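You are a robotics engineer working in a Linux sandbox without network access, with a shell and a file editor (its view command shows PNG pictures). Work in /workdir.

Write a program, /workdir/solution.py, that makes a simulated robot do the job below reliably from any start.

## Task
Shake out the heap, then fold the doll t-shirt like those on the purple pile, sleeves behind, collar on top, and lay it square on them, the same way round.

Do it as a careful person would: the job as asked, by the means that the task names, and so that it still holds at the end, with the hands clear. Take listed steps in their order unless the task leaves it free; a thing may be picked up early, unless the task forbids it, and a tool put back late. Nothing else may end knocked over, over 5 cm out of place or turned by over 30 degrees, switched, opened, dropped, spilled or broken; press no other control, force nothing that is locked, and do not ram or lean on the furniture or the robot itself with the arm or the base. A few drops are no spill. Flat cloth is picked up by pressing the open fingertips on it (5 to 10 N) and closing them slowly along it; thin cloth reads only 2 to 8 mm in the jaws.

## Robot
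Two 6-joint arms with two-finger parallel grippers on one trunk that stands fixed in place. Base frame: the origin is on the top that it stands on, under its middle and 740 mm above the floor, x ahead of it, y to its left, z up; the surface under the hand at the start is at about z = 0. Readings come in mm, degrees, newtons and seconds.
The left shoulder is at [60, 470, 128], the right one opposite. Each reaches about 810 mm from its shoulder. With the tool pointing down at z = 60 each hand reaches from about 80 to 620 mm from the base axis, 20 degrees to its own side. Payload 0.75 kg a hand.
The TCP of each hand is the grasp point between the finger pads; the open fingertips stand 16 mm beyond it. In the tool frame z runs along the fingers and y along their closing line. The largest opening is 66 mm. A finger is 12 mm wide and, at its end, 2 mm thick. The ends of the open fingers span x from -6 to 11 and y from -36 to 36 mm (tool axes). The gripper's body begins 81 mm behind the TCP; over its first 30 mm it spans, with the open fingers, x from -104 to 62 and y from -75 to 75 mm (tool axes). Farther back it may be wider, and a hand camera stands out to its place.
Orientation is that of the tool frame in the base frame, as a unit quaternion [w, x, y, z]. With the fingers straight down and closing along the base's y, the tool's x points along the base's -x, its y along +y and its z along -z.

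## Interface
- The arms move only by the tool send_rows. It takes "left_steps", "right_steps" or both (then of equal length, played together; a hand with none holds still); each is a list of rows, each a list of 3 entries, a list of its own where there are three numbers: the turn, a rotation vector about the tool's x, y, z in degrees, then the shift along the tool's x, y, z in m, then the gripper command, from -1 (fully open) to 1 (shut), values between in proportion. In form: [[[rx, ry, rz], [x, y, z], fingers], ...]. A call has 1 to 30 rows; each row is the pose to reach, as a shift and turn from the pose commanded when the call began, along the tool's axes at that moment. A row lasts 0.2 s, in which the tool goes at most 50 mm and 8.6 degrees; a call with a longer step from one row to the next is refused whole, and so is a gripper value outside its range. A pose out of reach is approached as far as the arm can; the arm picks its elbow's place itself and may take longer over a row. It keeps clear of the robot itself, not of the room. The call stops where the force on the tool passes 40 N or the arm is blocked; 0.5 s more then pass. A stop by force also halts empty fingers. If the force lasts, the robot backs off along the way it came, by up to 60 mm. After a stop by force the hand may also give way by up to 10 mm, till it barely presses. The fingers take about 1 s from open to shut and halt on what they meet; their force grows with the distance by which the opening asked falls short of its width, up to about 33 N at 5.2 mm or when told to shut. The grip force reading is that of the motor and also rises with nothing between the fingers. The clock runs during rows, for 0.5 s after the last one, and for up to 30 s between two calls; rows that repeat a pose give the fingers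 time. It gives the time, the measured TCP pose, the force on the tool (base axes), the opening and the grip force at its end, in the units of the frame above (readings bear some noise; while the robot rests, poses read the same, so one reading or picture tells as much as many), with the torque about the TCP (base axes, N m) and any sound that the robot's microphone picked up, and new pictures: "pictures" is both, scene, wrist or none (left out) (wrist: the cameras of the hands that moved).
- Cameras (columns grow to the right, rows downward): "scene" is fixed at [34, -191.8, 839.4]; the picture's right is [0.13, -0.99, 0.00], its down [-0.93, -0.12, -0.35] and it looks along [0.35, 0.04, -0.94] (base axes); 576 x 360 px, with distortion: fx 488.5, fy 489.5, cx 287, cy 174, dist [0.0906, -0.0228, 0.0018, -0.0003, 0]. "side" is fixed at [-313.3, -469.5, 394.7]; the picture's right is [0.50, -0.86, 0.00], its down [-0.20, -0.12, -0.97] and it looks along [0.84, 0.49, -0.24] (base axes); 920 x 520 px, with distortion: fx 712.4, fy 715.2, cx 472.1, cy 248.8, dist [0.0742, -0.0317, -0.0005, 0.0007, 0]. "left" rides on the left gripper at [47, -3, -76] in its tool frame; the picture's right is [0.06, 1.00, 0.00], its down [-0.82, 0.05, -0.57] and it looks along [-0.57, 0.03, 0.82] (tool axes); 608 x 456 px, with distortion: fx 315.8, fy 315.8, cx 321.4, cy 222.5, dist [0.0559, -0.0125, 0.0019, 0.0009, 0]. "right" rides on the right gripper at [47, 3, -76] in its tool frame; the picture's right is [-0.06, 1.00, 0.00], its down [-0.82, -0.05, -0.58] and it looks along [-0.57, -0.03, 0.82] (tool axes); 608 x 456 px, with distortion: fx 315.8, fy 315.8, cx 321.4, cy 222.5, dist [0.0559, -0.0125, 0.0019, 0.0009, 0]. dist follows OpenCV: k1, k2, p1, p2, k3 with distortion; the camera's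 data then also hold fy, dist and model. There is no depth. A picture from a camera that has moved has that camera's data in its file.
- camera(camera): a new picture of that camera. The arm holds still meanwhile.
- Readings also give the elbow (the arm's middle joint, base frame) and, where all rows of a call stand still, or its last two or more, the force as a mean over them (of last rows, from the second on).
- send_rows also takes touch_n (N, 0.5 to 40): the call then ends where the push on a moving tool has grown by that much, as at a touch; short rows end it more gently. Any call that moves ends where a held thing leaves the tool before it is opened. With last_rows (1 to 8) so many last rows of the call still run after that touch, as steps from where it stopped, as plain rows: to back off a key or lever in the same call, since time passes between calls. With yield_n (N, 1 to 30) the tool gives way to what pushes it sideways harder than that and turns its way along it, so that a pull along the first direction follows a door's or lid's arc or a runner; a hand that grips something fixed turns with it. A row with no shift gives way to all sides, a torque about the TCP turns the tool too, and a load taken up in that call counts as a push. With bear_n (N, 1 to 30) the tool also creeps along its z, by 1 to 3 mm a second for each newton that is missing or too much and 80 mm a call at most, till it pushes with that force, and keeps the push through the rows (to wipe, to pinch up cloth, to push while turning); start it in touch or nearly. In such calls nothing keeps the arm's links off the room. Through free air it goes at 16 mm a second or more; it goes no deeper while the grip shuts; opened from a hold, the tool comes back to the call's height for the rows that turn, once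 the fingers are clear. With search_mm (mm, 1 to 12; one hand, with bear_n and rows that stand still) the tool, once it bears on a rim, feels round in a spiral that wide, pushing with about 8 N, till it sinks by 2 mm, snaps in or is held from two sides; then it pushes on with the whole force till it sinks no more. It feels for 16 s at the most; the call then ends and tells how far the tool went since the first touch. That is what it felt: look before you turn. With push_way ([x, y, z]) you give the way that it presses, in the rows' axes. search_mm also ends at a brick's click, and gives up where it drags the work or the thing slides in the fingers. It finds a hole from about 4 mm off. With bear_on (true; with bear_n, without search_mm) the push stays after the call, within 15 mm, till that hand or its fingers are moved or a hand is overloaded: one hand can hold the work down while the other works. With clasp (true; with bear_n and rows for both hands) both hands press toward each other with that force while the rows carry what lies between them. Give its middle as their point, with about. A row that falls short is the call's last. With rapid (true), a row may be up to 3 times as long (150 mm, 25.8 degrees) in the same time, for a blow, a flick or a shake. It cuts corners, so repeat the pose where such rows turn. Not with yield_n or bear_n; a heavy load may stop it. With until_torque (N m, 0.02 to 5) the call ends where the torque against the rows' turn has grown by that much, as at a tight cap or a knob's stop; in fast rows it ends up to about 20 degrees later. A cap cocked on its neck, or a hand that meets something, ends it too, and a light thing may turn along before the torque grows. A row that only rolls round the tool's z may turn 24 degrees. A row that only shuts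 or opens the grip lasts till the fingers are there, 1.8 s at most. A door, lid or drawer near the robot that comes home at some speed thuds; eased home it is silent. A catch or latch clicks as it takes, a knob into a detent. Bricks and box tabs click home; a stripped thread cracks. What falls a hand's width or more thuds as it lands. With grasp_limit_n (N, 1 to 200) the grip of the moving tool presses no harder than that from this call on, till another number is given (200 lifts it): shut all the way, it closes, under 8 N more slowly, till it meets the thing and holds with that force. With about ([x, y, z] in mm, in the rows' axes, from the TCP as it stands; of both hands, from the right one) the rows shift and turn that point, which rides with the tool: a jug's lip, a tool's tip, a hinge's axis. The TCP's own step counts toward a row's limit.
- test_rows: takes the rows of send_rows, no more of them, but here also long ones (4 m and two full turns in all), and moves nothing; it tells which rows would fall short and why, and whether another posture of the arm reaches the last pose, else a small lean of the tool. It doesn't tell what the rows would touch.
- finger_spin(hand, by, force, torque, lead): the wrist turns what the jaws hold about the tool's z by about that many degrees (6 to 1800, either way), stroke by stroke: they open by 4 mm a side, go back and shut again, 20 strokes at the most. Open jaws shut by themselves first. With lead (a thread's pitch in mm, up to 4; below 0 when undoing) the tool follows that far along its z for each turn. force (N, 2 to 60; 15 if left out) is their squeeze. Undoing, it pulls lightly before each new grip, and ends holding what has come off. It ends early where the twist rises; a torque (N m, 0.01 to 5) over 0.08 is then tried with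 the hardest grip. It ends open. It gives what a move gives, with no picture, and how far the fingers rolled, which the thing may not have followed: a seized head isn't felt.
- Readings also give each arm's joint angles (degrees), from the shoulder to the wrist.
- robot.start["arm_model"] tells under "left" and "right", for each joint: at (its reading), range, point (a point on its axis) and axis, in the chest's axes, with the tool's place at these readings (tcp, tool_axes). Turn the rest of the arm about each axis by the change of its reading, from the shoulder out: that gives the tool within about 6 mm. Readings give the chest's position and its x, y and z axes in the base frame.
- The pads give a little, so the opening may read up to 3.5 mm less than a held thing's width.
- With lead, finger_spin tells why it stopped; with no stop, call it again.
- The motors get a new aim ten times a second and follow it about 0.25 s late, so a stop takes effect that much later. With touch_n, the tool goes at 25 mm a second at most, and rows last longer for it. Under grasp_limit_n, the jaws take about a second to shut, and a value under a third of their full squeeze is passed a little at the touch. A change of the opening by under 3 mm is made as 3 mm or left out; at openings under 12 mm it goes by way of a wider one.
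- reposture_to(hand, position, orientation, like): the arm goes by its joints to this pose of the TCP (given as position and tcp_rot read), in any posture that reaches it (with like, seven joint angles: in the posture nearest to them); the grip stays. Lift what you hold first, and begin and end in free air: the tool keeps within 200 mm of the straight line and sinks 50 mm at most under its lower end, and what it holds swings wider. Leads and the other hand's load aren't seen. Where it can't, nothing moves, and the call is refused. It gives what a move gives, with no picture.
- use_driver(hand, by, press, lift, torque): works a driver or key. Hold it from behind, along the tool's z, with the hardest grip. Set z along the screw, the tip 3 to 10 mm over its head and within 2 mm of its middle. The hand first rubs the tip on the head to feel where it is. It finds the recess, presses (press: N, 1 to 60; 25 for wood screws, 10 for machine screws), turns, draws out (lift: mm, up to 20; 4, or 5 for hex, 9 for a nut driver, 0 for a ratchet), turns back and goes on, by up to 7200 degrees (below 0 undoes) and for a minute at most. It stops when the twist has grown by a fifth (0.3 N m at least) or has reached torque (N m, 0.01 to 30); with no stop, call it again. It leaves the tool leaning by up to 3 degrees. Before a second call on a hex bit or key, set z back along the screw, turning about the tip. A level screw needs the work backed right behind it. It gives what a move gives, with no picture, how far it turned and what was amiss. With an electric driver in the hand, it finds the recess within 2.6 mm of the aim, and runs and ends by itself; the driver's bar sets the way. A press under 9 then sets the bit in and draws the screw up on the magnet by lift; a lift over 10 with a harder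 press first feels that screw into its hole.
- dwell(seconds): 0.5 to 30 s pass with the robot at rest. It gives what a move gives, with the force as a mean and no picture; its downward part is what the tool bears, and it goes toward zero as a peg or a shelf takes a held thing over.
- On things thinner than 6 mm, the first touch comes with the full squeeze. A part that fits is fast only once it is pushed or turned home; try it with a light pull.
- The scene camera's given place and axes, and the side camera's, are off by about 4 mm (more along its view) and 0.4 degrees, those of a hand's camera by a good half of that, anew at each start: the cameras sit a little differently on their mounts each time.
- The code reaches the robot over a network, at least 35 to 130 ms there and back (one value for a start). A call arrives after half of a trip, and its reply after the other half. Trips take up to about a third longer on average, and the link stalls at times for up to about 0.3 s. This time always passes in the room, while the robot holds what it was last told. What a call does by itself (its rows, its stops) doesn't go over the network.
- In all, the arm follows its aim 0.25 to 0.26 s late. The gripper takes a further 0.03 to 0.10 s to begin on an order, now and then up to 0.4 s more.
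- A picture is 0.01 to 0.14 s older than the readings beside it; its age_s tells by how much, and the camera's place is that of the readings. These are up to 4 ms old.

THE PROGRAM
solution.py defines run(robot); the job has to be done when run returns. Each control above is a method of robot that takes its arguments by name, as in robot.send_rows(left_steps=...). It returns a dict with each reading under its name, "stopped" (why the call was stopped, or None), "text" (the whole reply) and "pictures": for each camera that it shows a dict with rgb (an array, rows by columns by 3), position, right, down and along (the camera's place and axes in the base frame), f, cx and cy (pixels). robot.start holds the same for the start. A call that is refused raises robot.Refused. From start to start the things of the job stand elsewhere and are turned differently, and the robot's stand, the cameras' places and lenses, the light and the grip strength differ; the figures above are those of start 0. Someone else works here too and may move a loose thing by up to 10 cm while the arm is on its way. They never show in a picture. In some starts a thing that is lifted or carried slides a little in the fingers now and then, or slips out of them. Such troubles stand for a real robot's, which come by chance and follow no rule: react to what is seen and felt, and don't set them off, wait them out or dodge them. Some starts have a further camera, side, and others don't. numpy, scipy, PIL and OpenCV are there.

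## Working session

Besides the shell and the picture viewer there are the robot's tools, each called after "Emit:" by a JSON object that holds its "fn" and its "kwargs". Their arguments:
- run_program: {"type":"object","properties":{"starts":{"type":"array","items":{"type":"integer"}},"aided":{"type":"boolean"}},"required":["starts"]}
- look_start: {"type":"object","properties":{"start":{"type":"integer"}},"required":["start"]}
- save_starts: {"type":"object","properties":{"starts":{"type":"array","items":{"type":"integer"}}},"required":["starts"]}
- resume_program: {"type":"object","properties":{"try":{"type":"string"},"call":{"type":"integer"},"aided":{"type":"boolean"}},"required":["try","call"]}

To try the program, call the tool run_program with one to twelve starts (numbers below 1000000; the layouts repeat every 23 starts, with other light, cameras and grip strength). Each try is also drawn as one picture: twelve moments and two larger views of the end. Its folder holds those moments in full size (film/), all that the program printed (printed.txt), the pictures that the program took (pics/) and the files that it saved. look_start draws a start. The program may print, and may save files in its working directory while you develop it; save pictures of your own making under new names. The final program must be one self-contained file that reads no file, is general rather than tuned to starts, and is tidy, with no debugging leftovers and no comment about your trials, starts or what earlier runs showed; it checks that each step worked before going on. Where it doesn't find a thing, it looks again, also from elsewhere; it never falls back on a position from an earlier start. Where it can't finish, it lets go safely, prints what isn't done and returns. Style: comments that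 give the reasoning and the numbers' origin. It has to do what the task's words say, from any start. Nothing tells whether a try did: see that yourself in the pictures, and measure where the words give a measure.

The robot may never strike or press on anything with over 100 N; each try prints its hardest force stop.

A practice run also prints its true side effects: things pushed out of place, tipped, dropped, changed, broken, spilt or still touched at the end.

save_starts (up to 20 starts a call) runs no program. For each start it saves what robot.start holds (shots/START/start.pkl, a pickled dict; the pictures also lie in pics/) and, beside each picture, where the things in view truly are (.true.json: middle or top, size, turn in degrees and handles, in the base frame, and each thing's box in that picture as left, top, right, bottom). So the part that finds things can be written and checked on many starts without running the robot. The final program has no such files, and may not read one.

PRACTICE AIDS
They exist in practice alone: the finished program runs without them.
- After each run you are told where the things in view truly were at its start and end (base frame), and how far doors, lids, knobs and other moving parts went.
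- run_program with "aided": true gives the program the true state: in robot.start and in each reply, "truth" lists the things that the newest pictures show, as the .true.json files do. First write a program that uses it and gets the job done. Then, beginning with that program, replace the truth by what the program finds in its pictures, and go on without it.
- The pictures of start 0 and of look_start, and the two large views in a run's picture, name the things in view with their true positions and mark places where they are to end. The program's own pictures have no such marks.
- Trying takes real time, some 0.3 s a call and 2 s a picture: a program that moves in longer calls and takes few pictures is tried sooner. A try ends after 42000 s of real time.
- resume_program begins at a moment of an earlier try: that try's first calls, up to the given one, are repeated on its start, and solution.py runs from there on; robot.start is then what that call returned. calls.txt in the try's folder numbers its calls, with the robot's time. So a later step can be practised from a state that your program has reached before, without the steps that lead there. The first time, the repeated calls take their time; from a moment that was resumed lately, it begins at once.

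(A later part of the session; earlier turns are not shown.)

```bash
cd /workdir && sed -n 420,760p dev/main.py
```

```text
def fit_edges(parts, centre, reach, angles):
    """The frame in which lines best match the edges of their masks, and the mean misfit.

    parts holds (mask, known, line). The first line's middle is sought within reach of centre.
    """
    patterns = [edge_points(line) for _, _, line in parts]
    anchor = patterns[0][0].mean(0)
    probes = [(np.where(known, depth_map(mask, known), np.nan),
               np.vstack([points - 4 * normals, points + 4 * normals]) - anchor, np.repeat([4.0, -4.0], len(points)))
              for (mask, known, _), (points, normals) in zip(parts, patterns)]

    def misfit(spots, angle):  # a stray edge counts 15 at most and an unknown one 4, as a poor match
        turning = np.array([unit(angle), unit(angle + 90.0)])
        errors = np.hstack([np.abs(sample(depth, spots[:, None] + points @ turning) - wanted) for depth, points, wanted in probes])
        return np.nan_to_num(np.minimum(errors, 15.0), nan=4.0).mean(1)

    def best_of(centre, reach, step, choices):
        spots = centre + np.stack(np.meshgrid(*[np.arange(-reach, reach + 0.1, step)] * 2), -1).reshape(-1, 2)
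        table = np.array([misfit(spots, angle) for angle in choices])
        k, n = np.unravel_index(table.argmin(), table.shape)
        return table[k, n], spots[n], choices[k]

    _, spot, angle = best_of(centre, reach, 7.0, angles)
    cost, spot, angle = best_of(spot, 9.0, 1.5, angle + np.arange(-6.0, 6.1, 1.0))
    return Frame(Frame(spot, angle).place(-anchor), angle), float(cost)


def fit_near(parts, guess, reach, swing):
    centre = guess.place(edge_points(parts[0][2])[0].mean(0))
    return fit_edges(parts, centre, reach, guess.angle + np.arange(-swing, swing + 1.0, 6.0))


# The shirt's pattern, measured on it as it lies flat, from the middle between the collar's two points.
LENGTH, HALF_WIDTH = 338.0, 128.0
COLLAR_SIDE = [(-9.0, 18.0), (0.0, 41.0), (-20.0, 74.0)]
COLLAR = mirrored(COLLAR_SIDE) + COLLAR_SIDE
CHEST_SIDE = [(-104.0, 18.0), (-115.0, 38.0), (-140.0, 45.0), (-165.0, 36.0)]  # the upper part of the print
CHEST = mirrored(CHEST_SIDE) + CHEST_SIDE
# The side creases' distance from the middle at shoulder and hem. The strip is then a little narrower than the pile, as
# its springy folds spread again in the last step.
CREASE_TOP, CREASE_HEM = 76.0, 72.0
# A folded shirt of the pile and its print, from its middle. Each is 20 thick, and its face is rounded.
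FOLDED_SIDE = [(74.0, 15.0), (84.0, 38.0), (72.0, 52.0), (66.0, 72.0), (40.0, 80.0), (-66.0, 73.0), (-86.0, 59.0)]
PRINT_SIDE = [(-25.0, 28.0), (-45.0, 46.0), (-72.0, 46.0), (-86.0, 32.0)]
Look = namedtuple('Look', 'face rim mark')  # the height of the top face's rim, its outline and the print's
PILE = Look(33.0, *(mirrored(side) + side + mirrored(side)[:1] for side in (FOLDED_SIDE, PRINT_SIDE)))
STACK_FACE = 60.0  # with the new shirt on it

Sight = namedtuple('Sight', 'view mask')
Shirt = namedtuple('Shirt', 'frame length open_sides misfit')  # sides are 1 for left and -1 for right


def footprint(pile, margin):
    return (np.abs(pile.local(GRID)) < np.array([82.0, 82.0]) + margin).all(-1)


def see_shirt(arms, pile, spots=(), height=5.0):
    """The loose shirt: the largest purple thing beside the pile. A hand looks at spots that the scene camera misses."""
    park(arms)
    hidden = footprint(pile, 20.0)
    view = View(arms.picture('scene'), height, hidden=hidden)
    truths(arms, 'LOOK')
    for spot in spots:
        if sample(depth_map(view.inside), spot) < 10.0:
            hand = 'left' if spot[1] > -60.0 else 'right'
            picture = overlook(arms, hand, spot)
            offset, _ = offset_between(view, View(picture, height, hidden=hidden), spot, 230.0, 32.0)
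            log(' fill', spot, offset, _)
            view.fill(View(picture, height, offset, hidden))
            park(arms)
    found = purple_things(view)
    if not found:
        raise Halt('the shirt is not to be seen')
    return Sight(view, found[0])


def see_lying(arms, pile, guess):
    """Find collar and hem of the shirt that lies near the guess, and which of its sleeves still stick out."""
    spots = guess.place([(0.0, 0.0), (-15.0, 65.0), (-15.0, -65.0), (-LENGTH, 100.0), (-LENGTH, -100.0)])
    sight = see_shirt(arms, pile, spots)
    for reach in (42.0, 140.0):  # the wider search is for a shirt that someone has moved
        collar, collar_misfit = fit_near([(sight.mask, sight.view.known, COLLAR)], guess, reach, 18.0)
        if collar_misfit < 4.5:
            break
    edge = Frame(collar.origin, guess.angle).local(outline(sight.mask))
    length = -edge[np.abs(edge[:, 1]) < 8.0, 0].min(initial=0.0)
    open_sides = [side for side in (-1, 1) if (side * edge[edge[:, 0] > -170.0, 1]).max(initial=0.0) > HALF_WIDTH]
    left, right = (side * (HALF_WIDTH if side in open_sides else CREASE_HEM) for side in (1, -1))
    skirt = [(70.0, left), (0.0, left), (0.0, right), (70.0, right)]
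    hem, hem_misfit = fit_near([(sight.mask, sight.view.known, skirt)], Frame(collar.origin - length * guess.ahead, guess.angle), 56.0, 18.0)
    axis = collar.origin - hem.origin
    log('lying', collar.origin, collar.angle, collar_misfit, '|', hem.origin, hem.angle, hem_misfit, '|', heading(axis), np.linalg.norm(axis))
    return sight, Shirt(Frame(collar.origin, heading(axis)), float(np.linalg.norm(axis)), open_sides, max(collar_misfit, hem_misfit))


def top_face(view, mask):
    """The mask without the side that the camera sees under the face, which takes up two thirds of the height."""
    side = (view.camera[:2] - GRID) * 0.67 * view.height / view.camera[2]
    return mask & sample(mask | ~view.known, GRID + side)


def fit_pile(view, look):
    """Fits of the look round each print in the view, as (frame, misfit)."""
    for mark in blobs(view.orange, 1200.0):  # a quarter of a print
        near = view.cloth & (np.linalg.norm(GRID - GRID[mark].mean(0), axis=-1) < 190.0)
        if (view.purple & near).sum() > mark.sum():
            known = view.wood | near
            yield fit_edges([(top_face(view, near), known, look.rim), (mark, known, look.mark)], GRID[near].mean(0), 63.0,
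                            np.arange(0.0, 360.0, 6.0))


def see_pile(arms, look, guess=None, hidden=NOTHING):
    """The pile by the scene camera or, where that shows too little of it, by the right hand's: first from over the
    guess, then from over three spots that cover the arm's reach between them."""
    park(arms, aloft=True)
    for spot in [None] + ([guess.origin] if guess else []) + [(350.0, -440.0), (350.0, -280.0), (520.0, -420.0)]:
        view = View(arms.picture('scene') if spot is None else overlook(arms, 'right', np.array(spot)), look.face, hidden=hidden)
        pile, misfit = min(fit_pile(view, look), key=lambda fit: fit[1], default=(None, np.inf))
        log('PILE', *(() if pile is None else (pile.origin, pile.angle, misfit, view.known[footprint(pile, 0.0)].mean())))
        truths(arms, ' rel', pile)
        if misfit < 7.0 and view.known[footprint(pile, 0.0)].mean() > 0.65:
            return pile
    raise Halt('the pile is not to be seen')


def see_top(arms, pile):
    """The new shirt on the pile: the look of the two together, by which they are followed from now on, and its collar."""
    park(arms, aloft=True)
    view = View(arms.picture('scene'), STACK_FACE, hidden=~footprint(pile, 90.0))
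    things, marks = purple_things(view), blobs(view.orange, 1200.0)
    if not things or not marks:
        raise Halt('the folded shirt is not to be seen')
    lines = []
    for mask in (top_face(view, things[0]), marks[0]):
        corners = cv2.approxPolyDP(pile.local(outline(mask)).astype(np.float32), 3.0, True)[:, 0]
        corners = corners[::1 if cv2.contourArea(corners, oriented=True) > 0 else -1]
        lines.append(np.vstack([corners, corners[:1]]))
    collar, misfit = fit_near([(things[0], view.known, COLLAR), (marks[0], view.known, CHEST)],
                              Frame(pile.place([84.0, 0.0]), pile.angle), 42.0, 18.0)
    log('TOP', pile.miss(collar), misfit, lines[0].min(0), lines[0].max(0))
    truths(arms, 'LAID')
    snap(arms)
    return Look(STACK_FACE, *lines), collar if misfit < 5.0 else None


# ---------------------------------------------------------------- pinching, carrying and letting go
Grasp = namedtuple('Grasp', 'pose spot cost')
# The jaws read 0 when empty, 1.4 on a fold of one ply, 3 to 5 on one of front and back, and 6 to 8 with a flap as well.
EMPTY, TWO_PLIES, FOUR_PLIES = 0.5, 2.2, 5.3


def grasp_options(hand, mask, spot, closings, facing, width):
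    """Pinches near the spot, best first: along one of the closing directions, with the camera within 90 degrees of
    facing, and with the fingers' whole way on the cloth, even if they land 5 mm off."""
    depth = depth_map(mask)
    centres = spot + np.stack(np.meshgrid(*[np.arange(-40.0, 41.0, 2.0)] * 2), -1).reshape(-1, 2)
    options = []
    for closing in closings:
        line = np.linspace(-width / 2, width / 2, 12)[:, None] * unit(closing)
        cost = np.linalg.norm(centres - spot, axis=1)
        for side in (-11.0, 0.0, 11.0):
            under = sample(depth, centres[:, None] + line + side * unit(closing + 90.0))
            cost += 2.0 * np.maximum(0.0, (under <= 0).mean(1) * width - 4.0)
            if len(closings) > 1:  # where there is a choice, stay along the edge, off the heap's other layers
                cost += 0.15 * under.max(1)
        centre = centres[cost.argmin()]
        twist = wrap(facing + (closing - facing) % 180.0 - 90.0 - radial(hand, centre))
        yaw = radial(hand, centre) + twist
        for tilt in np.arange(-35.0, 51.0, 5.0):  # tilted about the closing line, so that both fingertips touch
            pose = Pose(at(centre, 0.0), yaw, tilt * unit(yaw), width)
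            excess = strain(hand, pose.raised(3.0))  # up to 30 is eased by a lean of 8 degrees, which a pinch just bears
            if abs(twist) < 148 and abs(wrist_angles(hand, pose)[1]) < 155 and room(hand, pose) > 10 and excess < 30:
                options.append(Grasp(pose, spot, cost.min() + 0.03 * abs(twist) + 0.004 * (tilt - 5.0) ** 2 + excess))
    return sorted(options, key=lambda grasp: grasp.cost)


def choose(options):
    pairs = sorted(((a, b) for a in options['left'] for b in options['right']), key=lambda p: p[0].cost + p[1].cost)
    for left, right in pairs[:3000]:
        if clearance(left.pose, right.pose) > 40:
            return {'left': left, 'right': right}
    raise Halt('the two hands cannot both reach the shirt')


def take(arms, sight, options, plies=TWO_PLIES, height=0.0, nudges=None):
    """Pinch the cloth with both hands, again where they hold too little. Returns where on the map they hold it."""
    grasps = choose(options)
    log(' grasp', [(hand, g.pose.tip[:2], round(g.pose.yaw), g.pose.lean) for hand, g in grasps.items()])
    arms.move({hand: [grasp.pose.raised(95.0), grasp.pose.raised(35.0 + height)] for hand, grasp in grasps.items()})
    aims = {}
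    for hand, (pose, _, _) in grasps.items():
        if pose.lean @ unit(pose.yaw) < 27.0:  # tilted more, the camera looks too flat, and the last offset serves
            offset, match = offset_between(sight.view, View(arms.picture(hand), sight.view.height), pose.tip, 60.0, 24.0)
            log(' offset', hand, offset, match * 100)
            if match < 0.6:
                raise Missed('the shirt is no longer where it was seen')
            arms.offset[hand] = offset
        # Under the press the soft arm slides outward and along its lean.
        aims[hand] = pose.shifted(arms.offset[hand] - 2.0 * unit(radial(hand, pose.tip)) - 0.1 * pose.lean)
    for enough in (plies, plies, EMPTY):
        arms.move({hand: [aim.raised(18.0 + height)] for hand, aim in aims.items()})
        arms.move({hand: [aim.shifted(np.clip(arms.lag(hand), -12, 12), 10.0 + height)] for hand, aim in aims.items()})
        arms.pinch(aims)
        rep(arms, 'pinch', aims)
        log('  miss', [arms.measured(hand).tip[:2] - arms.offset[hand] - grasps[hand].pose.tip[:2] for hand in aims])
        aims = {hand: aim for hand, aim in aims.items() if arms.width(hand) < enough}
        if not aims:
            return {hand: arms.measured(hand).tip[:2] - arms.offset[hand] for hand in HANDS}
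        for hand, aim in aims.items():  # wider and, unless told otherwise, toward the cloth's edge, where its plies join
            closing = unit(aim.yaw + 90.0)
            nudge = np.clip((grasps[hand].spot - grasps[hand].pose.tip[:2]) @ closing, -5.0, 5.0) * closing
            aims[hand] = aim.shifted(nudges[hand] if nudges else nudge).but(width=aim.width + 6.0)
        opened = {hand: arms.pose[hand].but(width=aim.width) for hand, aim in aims.items()}
        arms.move({hand: [opened[hand].raised(10.0), opened[hand].raised(30.0), aim.raised(30.0 + height)] for hand, aim in aims.items()})
    raise Missed('the fingers closed empty')


def carry(arms, ways, **options):
    arms.move(ways, **options)
    if min(arms.width(hand) for hand in ways) < EMPTY:
        raise Halt('the shirt slipped from the fingers')


def together(*stations):
    return {hand: [station[hand] for station in stations] for hand in HANDS}


def let_go(arms, aways):
    """Open just enough to free the fold, and leave by the given way, so that the fingers do not lift it again."""
    opened = {hand: arms.pose[hand].but(width=28.0) for hand in aways}
    arms.move({hand: [opened[hand], opened[hand].shifted(5.0 * away, 2.0), opened[hand].shifted(17.0 * away, 45.0)]
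               for hand, away in aways.items()}, step=16)


def slip_off(arms, back):
    """Leave a fold that the leaning fingers lie under: open about the lower finger and draw out sideways."""
    ways = {}
    for hand, pose in arms.pose.items():
        upper = pose.axes[:, 1] * np.sign(pose.axes[2, 1])
        opened = pose.but(tip=pose.tip + 12.0 * abs(upper[2]) * upper, width=30.0)
        ways[hand] = [opened, opened.shifted(24.0 * back, 14.0), opened.shifted(26.0 * back, 50.0)]
    arms.move(ways, step=12)


def release(arms):
    """After a failed step: lower whatever is still held to the pile's height, let go of it and draw the hands clear."""
    holding = {hand: pose for hand, pose in arms.pose.items() if pose.width == 0 and arms.width(hand) >= EMPTY}
    if holding:
        arms.attempt({hand: [pose.but(tip=at(pose.tip, min(pose.tip[2], 60.0)))] for hand, pose in holding.items()}, step=30)
    arms.attempt({hand: [pose.but(width=max(pose.width, 30.0))] for hand, pose in arms.pose.items()}, rest=2)
    park(arms)


def press_and_slide(arms, rows, force=5.0):
    """Slide cloth under the open fingertips. The poses lie a row apart, 10 mm over the touch."""
    arms.move({hand: [poses[0].raised(75.0), poses[0]] for hand, poses in rows.items()})
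    if not arms.press({hand: [eased(hand, pose) for pose in poses[:1] * 4 + poses + poses[-1:]] for hand, poses in rows.items()}, force):
        raise Halt('a hand was stopped on the cloth')
    rep(arms, 'slid', rows)


# ---------------------------------------------------------------- shaking out and smoothing
# Where the shirt is spread: lying across in front of the robot, so that the left hand has both shoulders in reach and
# the right hand both corners of the hem.
SPREAD = Frame((345.0, 98.0), 75.0)
SPAN = 172.0  # half the distance between the pinches on the cuffs that leaves the shirt just taut


def abreast(centre, z, half, turn=0.0, leans=(24.0, 24.0)):
    """Both hands shut, facing each other on a line that is turned so far from the base's y."""
    out = unit(90.0 + turn)
    return {hand: Pose(at(np.array(centre) + side * half * out, z), turn - side * 90.0, -side * inward * out, 0.0)
            for hand, side, inward in zip(HANDS, (1, -1), leans)}


def shake_out(arms, sight, again):
    """Take the shirt by its cuffs; lift, shake and lay it down. The sleeves are the heap's two farthest ends, and once
    it has been laid down by them, they are what reaches farthest to its sides."""
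    edge = outline(sight.mask)
    spans = np.abs((edge[:, None] - edge) @ SPREAD.left) if again else np.linalg.norm(edge[:, None] - edge, axis=-1)
    ends = sorted(edge[list(np.unravel_index(spans.argmax(), spans.shape))], key=lambda p: -p[1])
    # The fingers close along the cuffs, roughly across the line between the ends; along it they catch the body too.
    closings = heading(ends[0] - ends[1]) + np.arange(90.0, 151.0, 10.0)
    take(arms, sight, {hand: grasp_options(hand, sight.mask, end, closings, radial(hand, end), 42.0) for hand, end in zip(HANDS, ends)})
    # One hand rises first, which draws its sleeve out of the heap without winding the body round the other.
    # At a height of 380 the shirt hangs free.
    left, right = (arms.pose[hand] for hand in HANDS)
    top = abreast((320, -45), 380, SPAN)
    carry(arms, {'right': [right.raised(70.0), abreast((360, -45), 250, 125)['right'], abreast((330, -45), 380, 125)['right'], top['right']],
                 'left': [left.raised(22.0), abreast((330, -45), 25, 70)['left'], abreast((330, -45), 115, 75)['left'], top['left']]})
    high = {hand: eased(hand, pose.raised(40.0)) for hand, pose in arms.pose.items()}
    carry(arms, together(high))
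    carry(arms, {hand: [pose.raised(z) for z in (-100.0, -100.0, 0.0, 0.0) * 2 + (-40.0,)] for hand, pose in high.items()},
          step=140, rapid=True, rest=2)
    rep(arms, 'shaken')
    # The hem touches down first and trails. The hands overshoot and come back, so that the yoke, which hangs over the
    # line between the cuffs, lands flat; the slack that this leaves is a pleat across the chest.
    way = [abreast((310, -70), 340, SPAN, part * SPREAD.angle, (12.0, 12.0)) for part in (0.33, 0.67)]
    way += [abreast(SPREAD.place([ahead, 0]), z, half, SPREAD.angle, (-4.0, 0.0))
            for ahead, z, half in ((-205, 300, SPAN), (-197, 230, SPAN), (8, 100, SPAN), (-95, 12, SPAN + 4))]
    carry(arms, together(*way))
    rep(arms, 'laid')
    let_go(arms, {'left': SPREAD.left, 'right': -SPREAD.left})


def smooth(arms, shirt):
    """One hand holds the collar down while the other wipes the hem away by the missing length and 24 mm for slip."""
    frame = shirt.frame
    holder = Pose(at(frame.place([-28.0, 0.0]), 10.0), frame.angle - 180.0, -31.0 * frame.ahead, 62.0)
    wiper = Pose(at(frame.place([32.0 - shirt.length, 0.0]), 10.0), frame.angle, 31.0 * frame.ahead, 62.0)
    pulls = np.arange(0.0, LENGTH - shirt.length + 30.0, 12.0)
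    press_and_slide(arms, {'left': [holder] * len(pulls), 'right': [wiper.shifted(-pull * frame.ahead) for pull in pulls]})


# ---------------------------------------------------------------- folding the sides behind
def tuck(arms, sight, shirt):
    """Fold an open side under, by two pinches on the crease, closed across it.

    The pinches rise inward to the top, where side and sleeve hang free, then sink outward, so that this flap trails
    and comes to lie underneath. They end just beyond where they began, which draws the body flat.
    """
    frame, side = shirt.frame, shirt.open_sides[0]
    out = side * frame.left
    # The sleeves reach 128 beyond the creases. The second lift stays that low, so that the first fold stays down.
    top = 140.0 if len(shirt.open_sides) == 2 else 125.0
    spots = {'left': (-42.0, side * CREASE_TOP), 'right': (18.0 - shirt.length, side * CREASE_HEM)}
    grips = take(arms, sight, {hand: grasp_options(hand, sight.mask, frame.place(spots[hand]), [frame.angle + 90.0], facing, 40.0)
                               for hand, facing in zip(HANDS, (frame.angle - 180.0, frame.angle))})
    log(' from', frame.local(grips['left']), frame.local(grips['right']))
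    held = dict(arms.pose)

    def station(outward, z, roll):  # the hands draw apart to keep the crease taut, and roll over with the fold
        return {hand: held[hand].but(tip=at(grips[hand] + arms.offset[hand] + apart * frame.ahead + outward * out, z),
                                     lean=held[hand].lean - roll * out)
                for hand, apart in zip(HANDS, (3.0, -3.0 - max(0.0, LENGTH - shirt.length)))}

    carry(arms, together(station(-30, 40, 0), station(-0.9 * top, 0.85 * top, 10), station(-top - 10, top, 25)), step=25)
    carry(arms, together(station(-0.8 * top, 0.85 * top, 30), station(-40, 58, 40), station(-10, 26, 45), station(4, 17, 45)), step=20)
    rep(arms, 'tucked')
    slip_off(arms, out)
```

```bash
cd /workdir && sed -n 760,1080p dev/main.py
```

```text
# Where the strip lies for the last fold: along the robot's front, with room for the pile behind its hem, and with both
# hands in reach of its waist all the way over the pile.
RUNWAY = Frame((656.0, 12.0), 27.0)


def turn_strip(arms, shirt):
    """Slide the strip to the runway with a hand on each end; lifted, its folds would open."""
    frames = {part: shirt.frame.toward(RUNWAY, part) for part in np.linspace(0.0, 1.0, 22)}
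    # The hands draw 14 mm apart on the way, which keeps the strip straight.
    press_and_slide(arms, {hand: [Pose(at(frame.place([ahead + part * apart, 0.0]), z), frame.angle + turn, NIL, 30.0) for part, frame in frames.items()]
                           for hand, ahead, apart, z, turn in (('left', -62.0, 7.0, 18.0, -90.0), ('right', -280.0, -7.0, 12.0, 90.0))})


def make_strip(arms, pile):
    """Look at the shirt and do what it needs next, till it lies on the runway with both sides folded behind."""
    guess, shakes, trouble = None, 0, 'it does not stay as it is laid'
    for _ in range(14):  # six rounds if all goes well
        try:
            if guess is None:
                if shakes == 3:
                    break
                shake_out(arms, see_shirt(arms, pile), shakes > 0)
                guess, shakes = SPREAD, shakes + 1
            sight, shirt = see_lying(arms, pile, guess)
            guess = shirt.frame
            if shirt.misfit > 7.0:
                guess, trouble = None, 'it does not lie flat'
            elif len(shirt.open_sides) == 2 and shirt.length < LENGTH - 16.0:
                smooth(arms, shirt)
            elif not blobs(sight.view.orange & sight.mask, 1200.0):
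                guess, trouble = None, 'it does not lie face up'
            elif shirt.open_sides:
                tuck(arms, sight, shirt)
            elif (np.abs(RUNWAY.miss(shirt.frame)) > (25.0, 25.0, 6.0)).any():
                turn_strip(arms, shirt)
                guess = RUNWAY
            else:
                return sight, shirt
        except Halt as why:
            log('TROUBLE', why)
            trouble = why
            release(arms)
    raise Halt(f'the shirt is not folded: {trouble}')


# ---------------------------------------------------------------- pushing the pile
# The open fingers push on one of the pile's sides: the fold, the right, the collar or the left. It then moves square
# to that side and follows wide bends. Places are complex numbers here, and angles radians.
PUSH_WAYS = np.exp(1j * np.radians([0.0, 85.0, 180.0, -85.0]))  # the sides taper by 5 degrees toward the fold
PUSH_EDGES = np.array([82.0, 78.0, 87.0, 78.0])  # from the middle to where the fingers touch
PILE_RIM = np.array([a + 1j * b for a in (-80.0, 0.0, 80.0) for b in (-80.0, 0.0, 80.0)])
PUSH_PRICES = np.array([140.0, 120.0, 200.0, 120.0])  # in mm of way; the fingers can miss the collar's points
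# In a bend the push has to act (radius of gyration)^2 / (bend's radius) off the middle: 42 mm at this radius. The
# fingers stand 35 mm to each side of the hand, which then goes 20 mm off the middle.
TIGHTEST, OFF_CENTRE = 190.0, 20.0
PUSH_HEIGHT = 7.0  # under the middle of the lowest shirt


def swept(spot, angle, shift, turn):
    """Where a steady motion, with its shift in the pile's own axes, takes the pile."""
    return spot + shift * np.sinc(turn / (2 * np.pi)) * np.exp(1j * (angle + turn / 2)), angle + turn


def pushed(pile, shift, turn):
    spot, angle = swept(complex(*pile.origin), np.radians(pile.angle), shift, turn)
    return Frame((spot.real, spot.imag), np.degrees(angle))


def side_of(shift):
    return np.round(np.angle(shift) / (np.pi / 2)).astype(int) % 4


def push_price(shift, turn):
    """Bends, and sideways drift, which is not followed, count extra."""
    own = shift / PUSH_WAYS[side_of(shift)]
    bend = TIGHTEST * turn / np.maximum(own.real, 1.0)
    return np.where(np.abs(bend) < 1.01, PUSH_PRICES[side_of(shift)] + own.real + 60.0 * bend ** 2 + 1.5 * own.imag ** 2, np.inf)


def hindrance(free, spot, angle, shift, turn):
    """A further price where pile or fingers come near something, or the hand has to work close to the wall."""
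    def space(points):
        return sample(free, np.stack([points.real, points.imag], -1))

    parts = np.linspace(0.0, 1.0, 7)[:, None]
    spots, angles = swept(spot, angle, parts * shift, parts * turn)
    rim = space(spots + np.exp(1j * angles) * PILE_RIM[:, None, None]).min(0)
    side = side_of(shift)
    fingers = spots[0] - np.exp(1j * angles[0]) * PUSH_WAYS[side] * (PUSH_EDGES[side] + 35.0 + np.array([[-40j], [40j]]))
    squeeze = (np.minimum(rim[[0, -1]].min(0), 18.0) - rim.min(0), 8.0 - rim[-1], 12.0 - space(fingers).min(0),
               200.0 - np.abs(fingers.mean(0) - complex(*SHOULDER['right'][:2])))
    return 30.0 * np.maximum(squeeze, 0.0).sum(0) + 0.05 * np.maximum(0.0, SIDE_WALL + 100.0 - fingers.imag.mean(0)) ** 2


def plan_push(free, pile, goal, slack):
    """The first push (shift, turn) of the cheapest series of up to three that ends well within slack of the goal."""
    side, length, bend = (a.ravel() for a in np.meshgrid(range(4), np.geomspace(25.0, 320.0, 16), np.linspace(-1.0, 1.0, 9)))
    shift, turn = PUSH_WAYS[side] * length, bend * length / TIGHTEST
    start, end = ((complex(*frame.origin), np.radians(frame.angle)) for frame in (pile, goal))
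    # The first push is one of these or none, the last one of these or a small miss, and the middle one joins the two.
    misses = np.array([a.ravel() for a in np.meshgrid(*[np.linspace(-0.5, 0.5, 5)] * 3)])
    firsts = np.append(push_price(shift, turn) + hindrance(free, *start, shift, turn), 0.0)
    lasts = np.append(push_price(shift, turn) + hindrance(free, *swept(*end, -shift, -turn), shift, turn), np.where((misses ** 2).sum(0) < 0.4, 300.0 * (misses ** 2).sum(0), np.inf))
    misses *= np.array(slack)[:, None]
    a, alpha = swept(*start, np.append(shift, 0.0), np.append(turn, 0.0))
    b, beta = swept(*end, np.append(-shift, misses[0] + 1j * misses[1]), np.append(-turn, np.radians(misses[2])))
    middle_turn = beta - alpha[:, None]
    middle = (b - a[:, None]) / swept(0.0, alpha[:, None], 1.0, middle_turn)[0]
    prices = firsts[:, None] + push_price(middle, middle_turn) + lasts
    i, j = np.unravel_index(np.argsort(prices, axis=None)[:6000], prices.shape)
    prices = prices[i, j] + hindrance(free, a[i], alpha[i], middle[i, j], middle_turn[i, j])
    i, j = i[prices.argmin()], j[prices.argmin()]
    log('  plan', prices.min(), [(int(side_of(s)), int(abs(s)), int(np.degrees(t))) for s, t in ([(shift[i], turn[i])] if i < len(shift) else []) + [(middle[i, j], middle_turn[i, j])] + ([(shift[j], turn[j])] if j < len(shift) else [])])
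    return (shift[i], turn[i]) if i < len(shift) else (middle[i, j], middle_turn[i, j])


def pusher(pile, side, bend, gap, flip):
    """The right hand at a side of the pile. The fingers' faces stand upright, so that they meet all its shirts and wedge
    under none; by the wall the hand has to lean over the pile, and then stands farther off."""
    angle = pile.angle + np.degrees(np.angle(PUSH_WAYS[side]))
    way = Frame(pile.origin, angle)
    for tilt in np.arange(10.0, -31.0, -2.5):
        stand_off = gap and max(gap + 0.5 * min(tilt, 0.0), 24.0 - 0.3 * tilt)
        back = PUSH_EDGES[side] + stand_off + (11.0 if flip % 360 else 6.0)  # the fingertips' faces, as specified
        pose = Pose(at(way.place([-back, -OFF_CENTRE * bend]), PUSH_HEIGHT), angle + flip, tilt * way.ahead, WIDEST)
        if room('right', pose) > 4 and strain('right', pose) == 0:
            break
    return pose


def push(arms, pile, shift, turn, top):
    """One push on a pile of this height. False where the hand came down on top of it or was stopped."""
    side, bend = int(side_of(shift)), np.clip(TIGHTEST * turn / abs(shift), -1.0, 1.0)
    parts = np.linspace(0.0, 1.0, int(max(abs(shift) / 20.0, abs(np.degrees(turn)) / 4.0)) + 2)
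    frames = [pushed(pile, part * shift, part * turn) for part in parts]

    def way(flip):
        return [pusher(frames[0], side, bend, 38.0, flip)] + [pusher(frame, side, bend, 0.0, flip) for frame in frames]

    def awkwardness(flip):  # the hand may face the pile or away from it
        poses = way(flip)
        twist = max(abs(pose.yaw - radial('right', pose.tip)) for pose in poses)
        upright = sum(10.0 - pose.lean @ unit(pose.yaw - flip) for pose in (poses[0], poses[-1]))
        return 0.1 * twist + 5.0 * max(0.0, twist - 145.0) + 3.0 * max(0.0, -room('right', poses[0])) + upright

    flip = min((0.0, 180.0, -180.0), key=awkwardness)
    first, *poses = way(flip)
    arms.move({'right': [first.raised(top + 45.0), first.raised(top)]})
    done = arms.attempt({'right': [first.raised(arms.lag('right')[2] + 2.0)]}, step=20) and arms.measured('right').tip[2] < 20.0
    log(' down', arms.measured('right').tip - first.tip)
    # The arm sinks by some 5 mm once it moves sideways, and sags and trails differently along the way. Its friction
    # changes sides as the joints reverse, so only a part of each new lag is taken up.
    trim = at(NIL, arms.lag('right')[2] + 7.0)
    for leg in np.array_split(np.arange(len(poses)), len(poses) // 4 + 1):
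        done = done and arms.attempt({'right': [poses[k].but(tip=poses[k].tip + trim) for k in leg]}, step=25)
        trim += [0.4, 0.4, 0.7] * (arms.lag('right') - trim)
        log('  e', arms.measured('right').tip - poses[leg[-1]].tip, np.linalg.norm(arms.reading['right_contact_force']))
    log('   tilt', first.lean @ unit(first.yaw - flip), 'flip', flip)
    last = arms.pose['right']
    clear = last.shifted(-np.clip(room('right', last), 8.0, 18.0) * unit(last.yaw - flip))
    arms.move({'right': [clear, clear.raised(top + 30.0)]}, step=30)
    return done


def bring(arms, pile, look, goal, slack, taken=NOTHING):
    """Push the pile, round the cells that are taken, till it is seen within slack (ahead, left, angle) of the goal."""
    x, y = GRID[..., 0], GRID[..., 1]
    free = depth_map(~(taken | (y < SIDE_WALL) | (x > BACK_WALL) | (np.hypot(x, y) < MAST_FOOT)
                       | (np.linalg.norm(GRID - SHOULDER['right'][:2], axis=-1) < BASE_PLATE)))
    hidden = depth_map(taken) > -12.0  # seen at the pile's height, things on the table shift by up to 12 mm
    offset, twist = arms.offset['right'], 0.0  # from the pile as it is seen to the pile as the hand meets it
    for patience in (1.0, 1.0, 1.0, 1.0, 1.2, 1.4, 1.6, 1.8, 2.0):
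        if np.linalg.norm(goal.miss(pile) / slack) < patience:
            log('BROUGHT', patience, goal.miss(pile), arms.reading['time'])
            return pile
        shift, turn = plan_push(free, pile, goal, slack)
        done = push(arms, Frame(pile.origin + offset, pile.angle + twist), shift, turn, look.face + 18.0)
        aim = pushed(pile, shift, turn)
        pile = see_pile(arms, look, aim, hidden)
        log('  off', aim.miss(pile), 'with', offset, twist)
        if done:  # what this push fell short by is allowed for in the next
            way = unit(aim.angle + np.degrees(np.angle(shift)))
            offset = offset + np.clip(0.7 * (aim.origin - pile.origin) @ way, -8.0, 8.0) * way
            twist += np.clip(0.6 * wrap(aim.angle - pile.angle), -4.0, 4.0)
    raise Halt('the pile could not be pushed into place')


# ---------------------------------------------------------------- the last fold, onto the pile
WAIST = -182.0  # the last crease: a folded shirt's length from the collar, and the fold's round
FOLD_END = -73.0  # where the pinches end on the pile; the fold bulges 15 beyond them
RIDGE = 104.0  # draws the hem up over the pile's edge rather than against it; higher, the sleeves would drop out


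def halve_onto(arms, sight, shirt, pile):
    """Lift the strip at the waist and draw it over the pile: the hem half trails underneath, the collar half on top."""
    edge = shirt.frame.local(outline(sight.mask))
    band = edge[np.abs(edge[:, 0] - WAIST) < 10.0][:, 1]
    waist = Frame(shirt.frame.place([WAIST, (band.min() + band.max()) / 2]), shirt.frame.angle)
    # The pinches are near the edges, so that the crease stays straight, but far enough in to hold the flaps as well.
    # The left hand leans, and touches with its outer corner.
    half = max(np.ptp(band) / 2, 68.0)
    options = {hand: grasp_options(hand, sight.mask, waist.place([0.0, left]), [waist.angle], waist.angle - 90.0, 52.0)
               for hand, left in zip(HANDS, (half - 29.0, 21.0 - half))}
    grips = take(arms, sight, options, FOUR_PLIES, 8.0, {'left': -7.0 * waist.left, 'right': 7.0 * waist.left})
    grips, held = {hand: waist.local(grip) for hand, grip in grips.items()}, dict(arms.pose)
    log(' band', band.min(), band.max(), 'grips', grips['left'], grips['right'])

    def station(part, z, most=0.0):
        # The hands come into line with the pile early, so that the cloth has time to follow. They roll back a little,
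        # as the mast allows, to lay the pinched ridge down.
        ahead, left, angle = pile.miss(waist)
        astray = max(0.0, 1.0 - 2.0 * part)
        now = Frame(pile.place([ahead + part * (FOLD_END - ahead), astray * left]), pile.angle + astray * angle)
        turn = Frame(NIL, now.angle - waist.angle)
        poses = {}
        for hand, pose in held.items():
            tip = at(now.place(grips[hand]) + arms.offset[hand], z)
            rolled = [eased(hand, Pose(tip, pose.yaw + turn.angle, turn.place(pose.lean) + roll * now.ahead, 0.0))
                      for roll in np.arange(most, -25.0, -4.0)]
            poses[hand] = next((pose for pose in rolled if room(hand, pose) > 16 and strain(hand, pose) == 0), rolled[-1])
        return poses

    def go(*stations):
        carry(arms, arms.allowing(together(*stations)), step=22)
        log('  at', [(arms.measured(hand).tip - stations[-1][hand].tip, arms.width(hand)) for hand in HANDS])

    # The pinches have gathered some cloth sideways too; 7 mm outward each makes the crease taut.
    grips = {hand: grips[hand] + [0.0, outward] for hand, outward in zip(HANDS, (7.0, -7.0))}
    carry(arms, together(station(0.04, 50.0)), step=22)
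    go(station(0.22, 0.8 * RIDGE))
    go(station(0.45, RIDGE))
    snap(arms)
    go(station(0.75, RIDGE))
    snap(arms)
    # The trailing cloth may take the top shirt along. Its fold end still shows beyond the hands.
    view = View(arms.picture('scene'), PILE.face, hidden=pile.local(GRID)[..., 0] > -40.0)
    rear, print_rear = (side[-2:] + mirrored(side[-2:]) for side in (FOLDED_SIDE, PRINT_SIDE))
    moved, misfit = fit_near([(top_face(view, view.cloth), view.known, [(-45.0, 74.0)] + rear + [(-45.0, -74.0)]),
                              (view.orange, view.known, print_rear)], pile, 35.0, 6.0)
    log('MID', pile.miss(moved), misfit)
    truths(arms, ' rel', pile)
    if misfit < 3.6:
        pile = Frame(pile.place([min(pile.miss(moved)[0], 0.0), 0.0]), pile.angle)
    go(station(0.86, 0.8 * RIDGE, 8.0), station(0.94, 60.0, 8.0))
    go(station(1.0, 55.0, 8.0))
    log(' force', np.array(arms.reading['left_contact_force']), np.array(arms.reading['left_joint angles']))
    rep(arms, 'dragged')
    log(' roll', [round(p.lean @ pile.ahead) for p in arms.pose.values()], 'ends', [pile.local(arms.measured(hand).tip[:2] - arms.offset[hand]) for hand in HANDS])
    snap(arms)
    let_go(arms, {hand: -0.7 * pile.ahead for hand in HANDS})
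    return pile


def lay_on(arms, sight, shirt, pile):
    for _ in range(2):
        try:
            return halve_onto(arms, sight, shirt, pile)
        except Missed:
            release(arms)
            sight, shirt = see_lying(arms, pile, shirt.frame)
    return halve_onto(arms, sight, shirt, pile)


YOKE = -52.0  # just under the neckline, from the collar


def nudge_top(arms, pile, collar, off):
    pivot = pile.place([FOLD_END, 0.0])
    touch = Frame(pivot, pile.angle).local(collar.place([YOKE, -12.0 * np.sign(off)]))
    swing = -np.degrees((off + 2.0 * np.sign(off)) / touch[0])
    press_and_slide(arms, {'right': [Pose(at(Frame(pivot, pile.angle + part * swing).place(touch) + arms.offset['right'], STACK_FACE + 2.0),
                                          pile.angle + part * swing, NIL, 60.0) for part in (0, 0, 0, 0, 0.25, 0.5, 0.75, 1, 1)]}, TOP_FORCE)


TOP_FORCE = 2.0


def square_up(arms, pile):
    """Swing the collar half about the fold, under a light press, till it lies over the pile's middle."""
    look, collar = see_top(arms, pile)
    for _ in range(2):
        off = pile.local(collar.place([YOKE, 0.0]))[1] if collar else 0.0
        if abs(off) < 5.0:
            break
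        nudge_top(arms, pile, collar, off)
        look, collar = see_top(arms, pile)
    return look, collar


def clear_of_arm(place):
    """This place of the pile or, if the new shirt's fold would touch the right arm's base there, a little farther out."""
    out = place.origin - SHOULDER['right'][:2]
    return Frame(place.origin + max(0.0, BASE_PLATE + 108.0 - np.linalg.norm(out)) * unit(heading(out)), place.angle)


def run(robot):
    arms = Arms(robot)
    try:
        pile = see_pile(arms, PILE)
        sight, shirt = make_strip(arms, pile)
        snap(arms)
        home = see_pile(arms, PILE, pile, depth_map(sight.mask) > -12.0)
        stage = Frame(shirt.frame.place([-shirt.length - 114.0, 0.0]), shirt.frame.angle)
        pile = lay_on(arms, sight, shirt, bring(arms, home, PILE, stage, (22.0, 16.0, 8.0), sight.mask))
        look, collar = square_up(arms, pile)
        bring(arms, pile, look, clear_of_arm(home), (18.0, 20.0, 10.0))
        park(arms, aloft=True)
        snap(arms, 'scene')
        truths(arms, 'END')
        snap(arms)
    except Halt as why:
        print('Not done:', why)
        log('HALT', why)
        release(arms)
```

```bash
cd /workdir && cat dev/dbg2.py dev/mk.py dev/dry.py dev/dryall.sh dev/e_var.py
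```

```text
np.set_printoptions(precision=0,suppress=True,linewidth=220)
_LOG=open('log.txt','w')
def log(*a):
    print(' '.join(str(round(float(x),1) if isinstance(x,(float,np.floating)) else x) for x in a).replace('array','').replace('.,',',').replace('.]',']').replace('. ',' '),file=_LOG,flush=True)
def things(A):
    T=A.reading.get('truth') or []
    return T.get('things',T) if isinstance(T,dict) else T
def truths(A,tag,rel=None):
    T=things(A)
    P=sorted([t for t in T if 'folded' in t['name']],key=lambda t:-t['centre'][2]); P=[Frame(t['centre'][:2],t['yaw']+90) for t in P]
    if tag==' rel':
        if rel is not None and P: log('  true rel',[rel.miss(p) for p in P])
        return
    for t in T:
        if 'purple' in t['name']:
            if tag=='LOOK': log(tag,'oc',np.array(t['own_corners']).astype(int).tolist(),'neck',np.array(t['neck']).astype(int).tolist(),'open',t['lies_open']*100,'top',t['top_z'])
            elif P:
                f=P[0]; L=lambda q:np.c_[f.local(np.array(q)[:,:2]),np.array(q)[:,2]].round().astype(int).tolist()
                log(tag,'pile',f.origin,f.angle,'lower',[f.miss(p) for p in P[1:]],'corners',L(t['corners']),'oc',L(t['own_corners']),'neck',L([t['neck']]),'centre',L([t['centre']]),'top',t['top_z'],{k:v for k,v in t.items() if k not in('name','centre','corners','top_z','own_corners','neck','box')})
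            else: log(tag,t)
def rep(A,tag,hands=('left','right')):
    s=f"{tag} t={A.reading['time']:.1f}"
    for h in hands:
        p=A.measured(h).tip; s+=f" | {h[0]} {p.round().astype(int)} e={(p-A.pose[h].tip).round().astype(int)} w={A.width(h)}"
    log(s)
def snap(A,cam='side'):
    if cam in A.robot.start['pictures']: A.picture(cam)
def note(reply):
    for l in reply['text'].split('\n'):
        if l.strip() and not l.startswith(('time','left_','right_','chest','pictures','left joints','right joints','stops so')): log('   TEXT',l[:60],np.array(reply.get('right_contact_force',0)),np.array(reply.get('right_position',0)))
def audit(A,rows):
    n=len(next(iter(rows.values())))
    P=[{h:rows[h][k] if h in rows else A.pose[h] for h in HANDS} for k in range(n)]
    c=[clearance(p['left'],p['right']) for p in P]; k=int(np.argmin(c))
    if c[k]<20: log('   NEAR',c[k],P[k]['left'].tip,P[k]['right'].tip)
    for h in rows:
        for name,f,lim in (('STRAIN',lambda p:strain(h,p),3),('ROOM',lambda p:-room(h,p),-2),('ROLL',lambda p:abs(wrist_angles(h,p)[1]),155)):
            p=max(rows[h],key=f)
            if f(p)>lim: log('   '+name,h,f(p),p.tip,p.yaw,p.lean)
PILES=[(313,-485,22),(398,-467,-22),(263,-432,6),(301,-444,8),(339,-481,-14),(325,-430,-2),(392,-432,-15),(437,-415,38),(375,-488,-17),(410,-411,29),(377,-479,-22),(390,-464,-21),(347,-470,11),(430,-455,25),(405,-473,-30),(336,-401,6),(386,-427,-27),(312,-421,-8),(418,-426,10),(444,-480,28),(371,-375,-20),(393,-377,-19),(307,-406,24)]
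import sys,re,ast
s=open('/workdir/dev/main.py').read()
if sys.argv[1]=='dev': s=s.replace('#DEBUG\n',open('/workdir/dev/dbg2.py').read())
else: s=''.join(l for l in s.replace('\n#DEBUG\n','').splitlines(True) if not re.match(r'\s*(log|rep|snap|audit|note|truths)\(',l))
for extra in sys.argv[2:]: s+='\n\n'+open(f'/workdir/dev/{extra}.py').read()
ast.parse(s); open('/workdir/solution.py','w').write(s); print(len(s.splitlines()),'lines')
"""dry.py n...: kinematic dry run of main.py with stubbed perception"""
import sys,time,io; sys.path.insert(0,'/workdir/dev')
from fake import *
F=S['Frame']; G=S['GRID']; real=dict(S)
def go(n,seed=0):
    S.update(real); rng=np.random.default_rng(n+1000*seed); buf=io.StringIO(); S['_LOG']=buf
    P=S['PILES'][n%23]; W=dict(pile=F(P[:2],P[2]),stage='heap',f=F((345+rng.normal(0,6),98+rng.normal(0,6)),75+rng.normal(0,3)),L=338)
    def poly():
        st=W['stage']
        if st in('pleat','flat'): return [(a if a>-200 else -W['L'],b) for a,b in FULL]
        strip=[(-9,18),(0,41),(-22,78),(-338,75)]
        return S['mirrored'](half if st=='x' else strip)+(half if st=='one' else strip)
    class V:
        def __init__(s,mask,h):
            s.cloth=s.purple=mask; s.wood=~mask; s.known=s.inside=np.ones_like(mask); s.orange=mask; s.height=h; s.camera=np.array([34,-190,840.])
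    def see_shirt(arms,pile,spots=(),height=5.):
        if W['stage']=='heap':
            S['park'](arms); v=S['View'](arms.picture('scene'),3.,hidden=S['footprint'](pile,20.)); return S['Sight'](v,S['purple_things'](v)[0])
        S['park'](arms); m=shape(W['f'],poly()); return S['Sight'](V(m,height),m)
    def after(name,fn):
        def w(*a,**k):
            r=real[name](*a,**k); fn(r,*a); return r
        S[name]=w
    after('shake_out',lambda *a:W.update(stage='pleat',L=240))
    after('smooth',lambda *a:W.update(stage='flat',L=334))
    after('tuck',lambda r,arms,sight,shirt:W.update(stage='one' if len(shirt.open_sides)==2 else 'two'))
    def slid(r,arms,rows,*a):
        if W['stage']=='two': R=S['RUNWAY']; W['f']=F(R.origin+rng.normal(0,6,2),R.angle+rng.normal(0,2))
    after('press_and_slide',slid)
    def pushed(r,arms,pile,shift,turn,top): r=S['pushed'](pile,shift,turn); W['pile']=F(r.origin+rng.normal(0,3,2),r.angle+rng.normal(0,2))
    after('push',pushed)
    def see_pile(arms,look,guess=None,hidden=None):
        S['park'](arms,aloft=True); return W['pile']
    S.update(see_top=lambda arms,pile:(S['park'](arms,aloft=True),(S['PILE']._replace(face=60.),F(pile.place([88,rng.normal(0,14)]),pile.angle)))[1],see_shirt=see_shirt,see_pile=see_pile,offset_between=lambda *a:(rng.normal(0,4,2),1.0))
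    r=Fake(n); t=time.process_time(); S['run'](r)
    return r.t,time.process_time()-t,buf.getvalue()
if __name__=='__main__':
    for n in map(int,sys.argv[2:]):
        t,c,L=go(n); print('==',n,round(t),'s cpu',round(c))
        print(L if sys.argv[1]=='v' else '\n'.join(l for l in L.split('\n') if any(k in l for k in('NEAR','ROOM','STRAIN','ROLL','HALT','BROUGHT',' roll','plan'))))
seq 0 22 | xargs -P 2 -n 12 python3 /workdir/dev/dry.py q 2>&1 | awk '/^==/{printf "\n%s %s:",$2,$3;next}{printf "|%s",$0}' | sed -E 's/ +/ /g; s/plan [0-9.]+ //g; s/, /,/g; s/ends \[[^|]*//; s/BROUGHT[^|]*/B/g; s/(\([0-9],[0-9-]+,[0-9-]+\)),\([^]]*\]/\1/g; s/[][]//g; s/\| /|/g' | cut -c1-260
_run=run
def run(robot):
    global RIDGE,TOP_FORCE,press_and_slide
    k=int(abs(robot.start['pictures']['scene']['position'][0])*10)
    RIDGE=(104.0,90.0)[k%2]; TOP_FORCE=(1.0,4.0,0.0)[k%3]
    _ps=press_and_slide
    def press_and_slide(arms,rows,force=5.0):
        if force: return _ps(arms,rows,force)
        P=rows['right']; arms.move({'right':[P[0].raised(60),P[0].raised(14)]})
        arms.move(arms.allowing({'right':[P[0].raised(-6)]}),step=10); rep(arms,'down',rows)
        dz=arms.lag('right')[2]+3
        arms.move({'right':[p.raised(dz-8) for p in P[3:]]}); rep(arms,'slid',rows)
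    log('VAR',RIDGE,TOP_FORCE)
    _run(robot)
```

```bash
cd /workdir && ls && ls tries 2>/dev/null | tail -14; cat dev/topv.py dev/geo.py dev/mont.py
```

```text
dev
pics
runs
shots
solution.py
start0
view
"""topv.py run starts res cols [first|last|both|all] : the packet after laying / squaring, in the pile's axes"""
import sys,glob,re
sys.path.insert(0,'/workdir/dev')
from geo import *; from mont import mont
from fake import S
run=sys.argv[1]; res=float(sys.argv[3]); cols=int(sys.argv[4]); mode=sys.argv[5]; ims=[];lab=[]
for s in sys.argv[2].split(','):
    d=f'/workdir/runs/{run}_start{s}'; sc=sorted(glob.glob(d+'/pics/*_scene.png'))
    L=open(d+'/log.txt').read().split('\n'); k=[i for i,l in enumerate(L) if l.startswith('TOP')]
    if not k: continue
    n=sum(1 for l in L[k[0]:] if l.startswith('  plan')); i=len(sc)-1-n-(1 if any(l.startswith('END') for l in L) else 0)
    m=[j for j,l in enumerate(L) if l.startswith('MID')][-1]; j=max(j for j in range(m) if L[j].startswith('PILE'))
    p=[float(x) for x in re.findall(r'-?\d+\.?\d*',L[j])]; F=S['Frame'](p[:2],p[2]); idx=list(range(i-len(k)+1,i+1))
    for q in {'first':idx[:1],'last':idx[-1:],'both':[idx[0],idx[-1]],'all':idx}[mode]:
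        pic=load_pic(sc[q]); a,b=np.meshgrid(np.arange(118,-118,-res),np.arange(120,-120,-res),indexing='ij')
        uv=project(pic,np.dstack([F.place(np.stack([a,b],-1)),np.full(a.shape,54.)])).astype(np.float32)
        im=cv2.remap(pic['rgb'],uv[...,0],uv[...,1],cv2.INTER_CUBIC)[:,:,::-1]; im=(255*(im/255.)**.7).astype(np.uint8).copy()
        for y in (-81,81): im[::5,int((120-y)/res)]=(0,255,0)
        for x in (-89,89): im[int((118-x)/res),::5]=(0,255,0)
        ims.append(im); lab.append(s)
cv2.imwrite('/workdir/view/a.png',mont(ims,cols,1,lab))
import numpy as np, cv2, json, pickle, glob
def load_pic(png):
    p=json.load(open(png[:-4]+'.json'))
    for k in ('position','right','down','along','dist'):
        if k in p: p[k]=np.array(p[k],float)
    p['rgb']=cv2.imread(png)[:,:,::-1].copy()
    return p
def project(p,P):
    d=np.asarray(P,float)-p['position']
    z=d@p['along']; z=np.where(z<1,1,z)
    x=d@p['right']/z; y=d@p['down']/z
    k1,k2,p1,p2,k3=p.get('dist',np.zeros(5))
    r2=np.minimum(x*x+y*y,2.5)
    s=1+k1*r2+k2*r2*r2+k3*r2**3
    xd=x*s+2*p1*x*y+p2*(r2+2*x*x); yd=y*s+p1*(r2+2*y*y)+2*p2*x*y
    return np.stack([p['cx']+p['f']*xd,p['cy']+p.get('fy',p['f'])*yd],-1)
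def ortho(p,x0=0,x1=720,y0=-680,y1=400,z=0,res=1.0,interp=cv2.INTER_CUBIC):
    X,Y=np.meshgrid(np.arange(x1,x0,-res),np.arange(y1,y0,-res),indexing='ij')
    uv=project(p,np.stack([X,Y,np.full_like(X,z,dtype=float)],-1)).astype(np.float32)
    return cv2.remap(p['rgb'],uv[...,0],uv[...,1],interp)
def grid(im,x1,y1,res,step=100):
    im=im.copy()
    h,w=im.shape[:2]
    for x in range(-1000,1000,step):
        r=int((x1-x)/res)
        if 0<=r<h: cv2.line(im,(0,r),(w,r),(0,255,255),1); cv2.putText(im,str(x),(2,r-2),0,.45,(255,255,255),1)
    for y in range(-1000,1000,step):
        c=int((y1-y)/res)
        if 0<=c<w: cv2.line(im,(c,0),(c,h),(0,255,255),1); cv2.putText(im,str(y),(c+2,12),0,.45,(255,255,255),1)
    return im
import cv2, numpy as np, sys
def mont(ims, cols, scale=1.0, labels=None):
    ims=[cv2.resize(i,None,fx=scale,fy=scale,interpolation=cv2.INTER_AREA if scale<1 else cv2.INTER_CUBIC) for i in ims]
    h=max(i.shape[0] for i in ims); w=max(i.shape[1] for i in ims)
    rows=(len(ims)+cols-1)//cols
    out=np.zeros((rows*h,cols*w,3),np.uint8)
    for k,i in enumerate(ims):
        r,c=divmod(k,cols); out[r*h:r*h+i.shape[0],c*w:c*w+i.shape[1]]=i
        if labels: cv2.putText(out,str(labels[k]),(c*w+4,r*h+16),0,0.55,(0,255,255),2)
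    return out
if __name__=='__main__':
    out,cols,scale=sys.argv[1],int(sys.argv[2]),float(sys.argv[3])
    fs=sys.argv[4:]
    cv2.imwrite(out,mont([cv2.imread(f) for f in fs],cols,scale,[f.split('/')[-1][:-4] if '000_' not in f else f.split('/')[-3] for f in fs]))
```

```bash
cd /workdir && ls runs/037_start105/pics | grep png | tr '\n' ' '; grep -n -E "grasp|offset|pinch|miss|band" runs/037_start105/log.txt | tail -12; cat runs/037_start105/calls.txt | sed -n 60,100p | cut -c1-120
```

```text
000_left.png 000_right.png 000_scene.png 000_side.png 002_scene.png 004_scene.png 006_left.png 007_right.png 024_scene.png 029_scene.png 031_left.png 032_right.png 046_scene.png 048_left.png 049_right.png 063_scene.png 068_scene.png 069_side.png 071_scene.png 081_scene.png 089_scene.png 091_right.png 101_side.png 104_side.png 105_scene.png 108_side.png 111_scene.png 112_side.png 117_scene.png 118_side.png 129_scene.png 131_scene.png 132_side.png 20:pinch t=72.4 | l [414  22   5] e=[ 0 -7  7] w=4.2 | r [ 324 -241    3] e=[5 1 7] w=4.2
21:  miss [([-2, -3]), ([0, 2])]
26: grasp [('left', ([292,  62]), -110, ([-2, -5])), ('right', ([ 200, -207]), 70, ([2, 5]))]
27: offset left [-0 -4] 98.0
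28: offset right [10  6] 95.0
29:pinch t=102.2 | l [291  56   4] e=[-2 -6  7] w=4.2 | r [ 211 -200    3] e=[1 1 7] w=4.2
30:  miss [([-1, -1]), ([1, 1])]
57: grasp [('left', ([473, -53]), -62, ([ 18, -35])), ('right', ([ 513, -129]), -62, ([-7, 13]))]
58: offset right [-0 12] 98.0
59:pinch t=174.5 | l [471 -60  16] e=[-3 -7  7] w=7.3 | r [ 515 -111    1] e=[-5 -2  7] w=5.6
60:  miss [([-2, -3]), ([3, 5])]
61: band -70.3 54.0 grips [-3 37] [  5 -43]
60 142.7 s send_rows
61 143.8 s send_rows
62 145.3 s send_rows
63 149.9 s send_rows
64 150.0 s camera
65 153.4 s send_rows
66 154.6 s send_rows
67 156.2 s send_rows
68 157.3 s send_rows
69 158.7 s send_rows
70 161.7 s send_rows
71 161.8 s camera
72 165.5 s send_rows
73 165.6 s camera
74 166.4 s send_rows
75 167.2 s send_rows
76 168.7 s send_rows
77 170.3 s send_rows
78 174.5 s send_rows
79 175.7 s send_rows
80 177.3 s send_rows
81 178.6 s send_rows
82 178.7 s camera
83 180.3 s send_rows
84 180.4 s camera
85 180.5 s camera
86 182.2 s send_rows
87 183.2 s send_rows
88 183.2 s camera
89 185.2 s send_rows
90 188.9 s send_rows
91 188.9 s camera
92 189.1 s camera
93 192.4 s send_rows
94 195.8 s send_rows
95 199.0 s send_rows
96 199.1 s camera
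97 199.2 s camera
98 204.2 s send_rows
99 205.8 s send_rows
100 207.4 s send_rows
```

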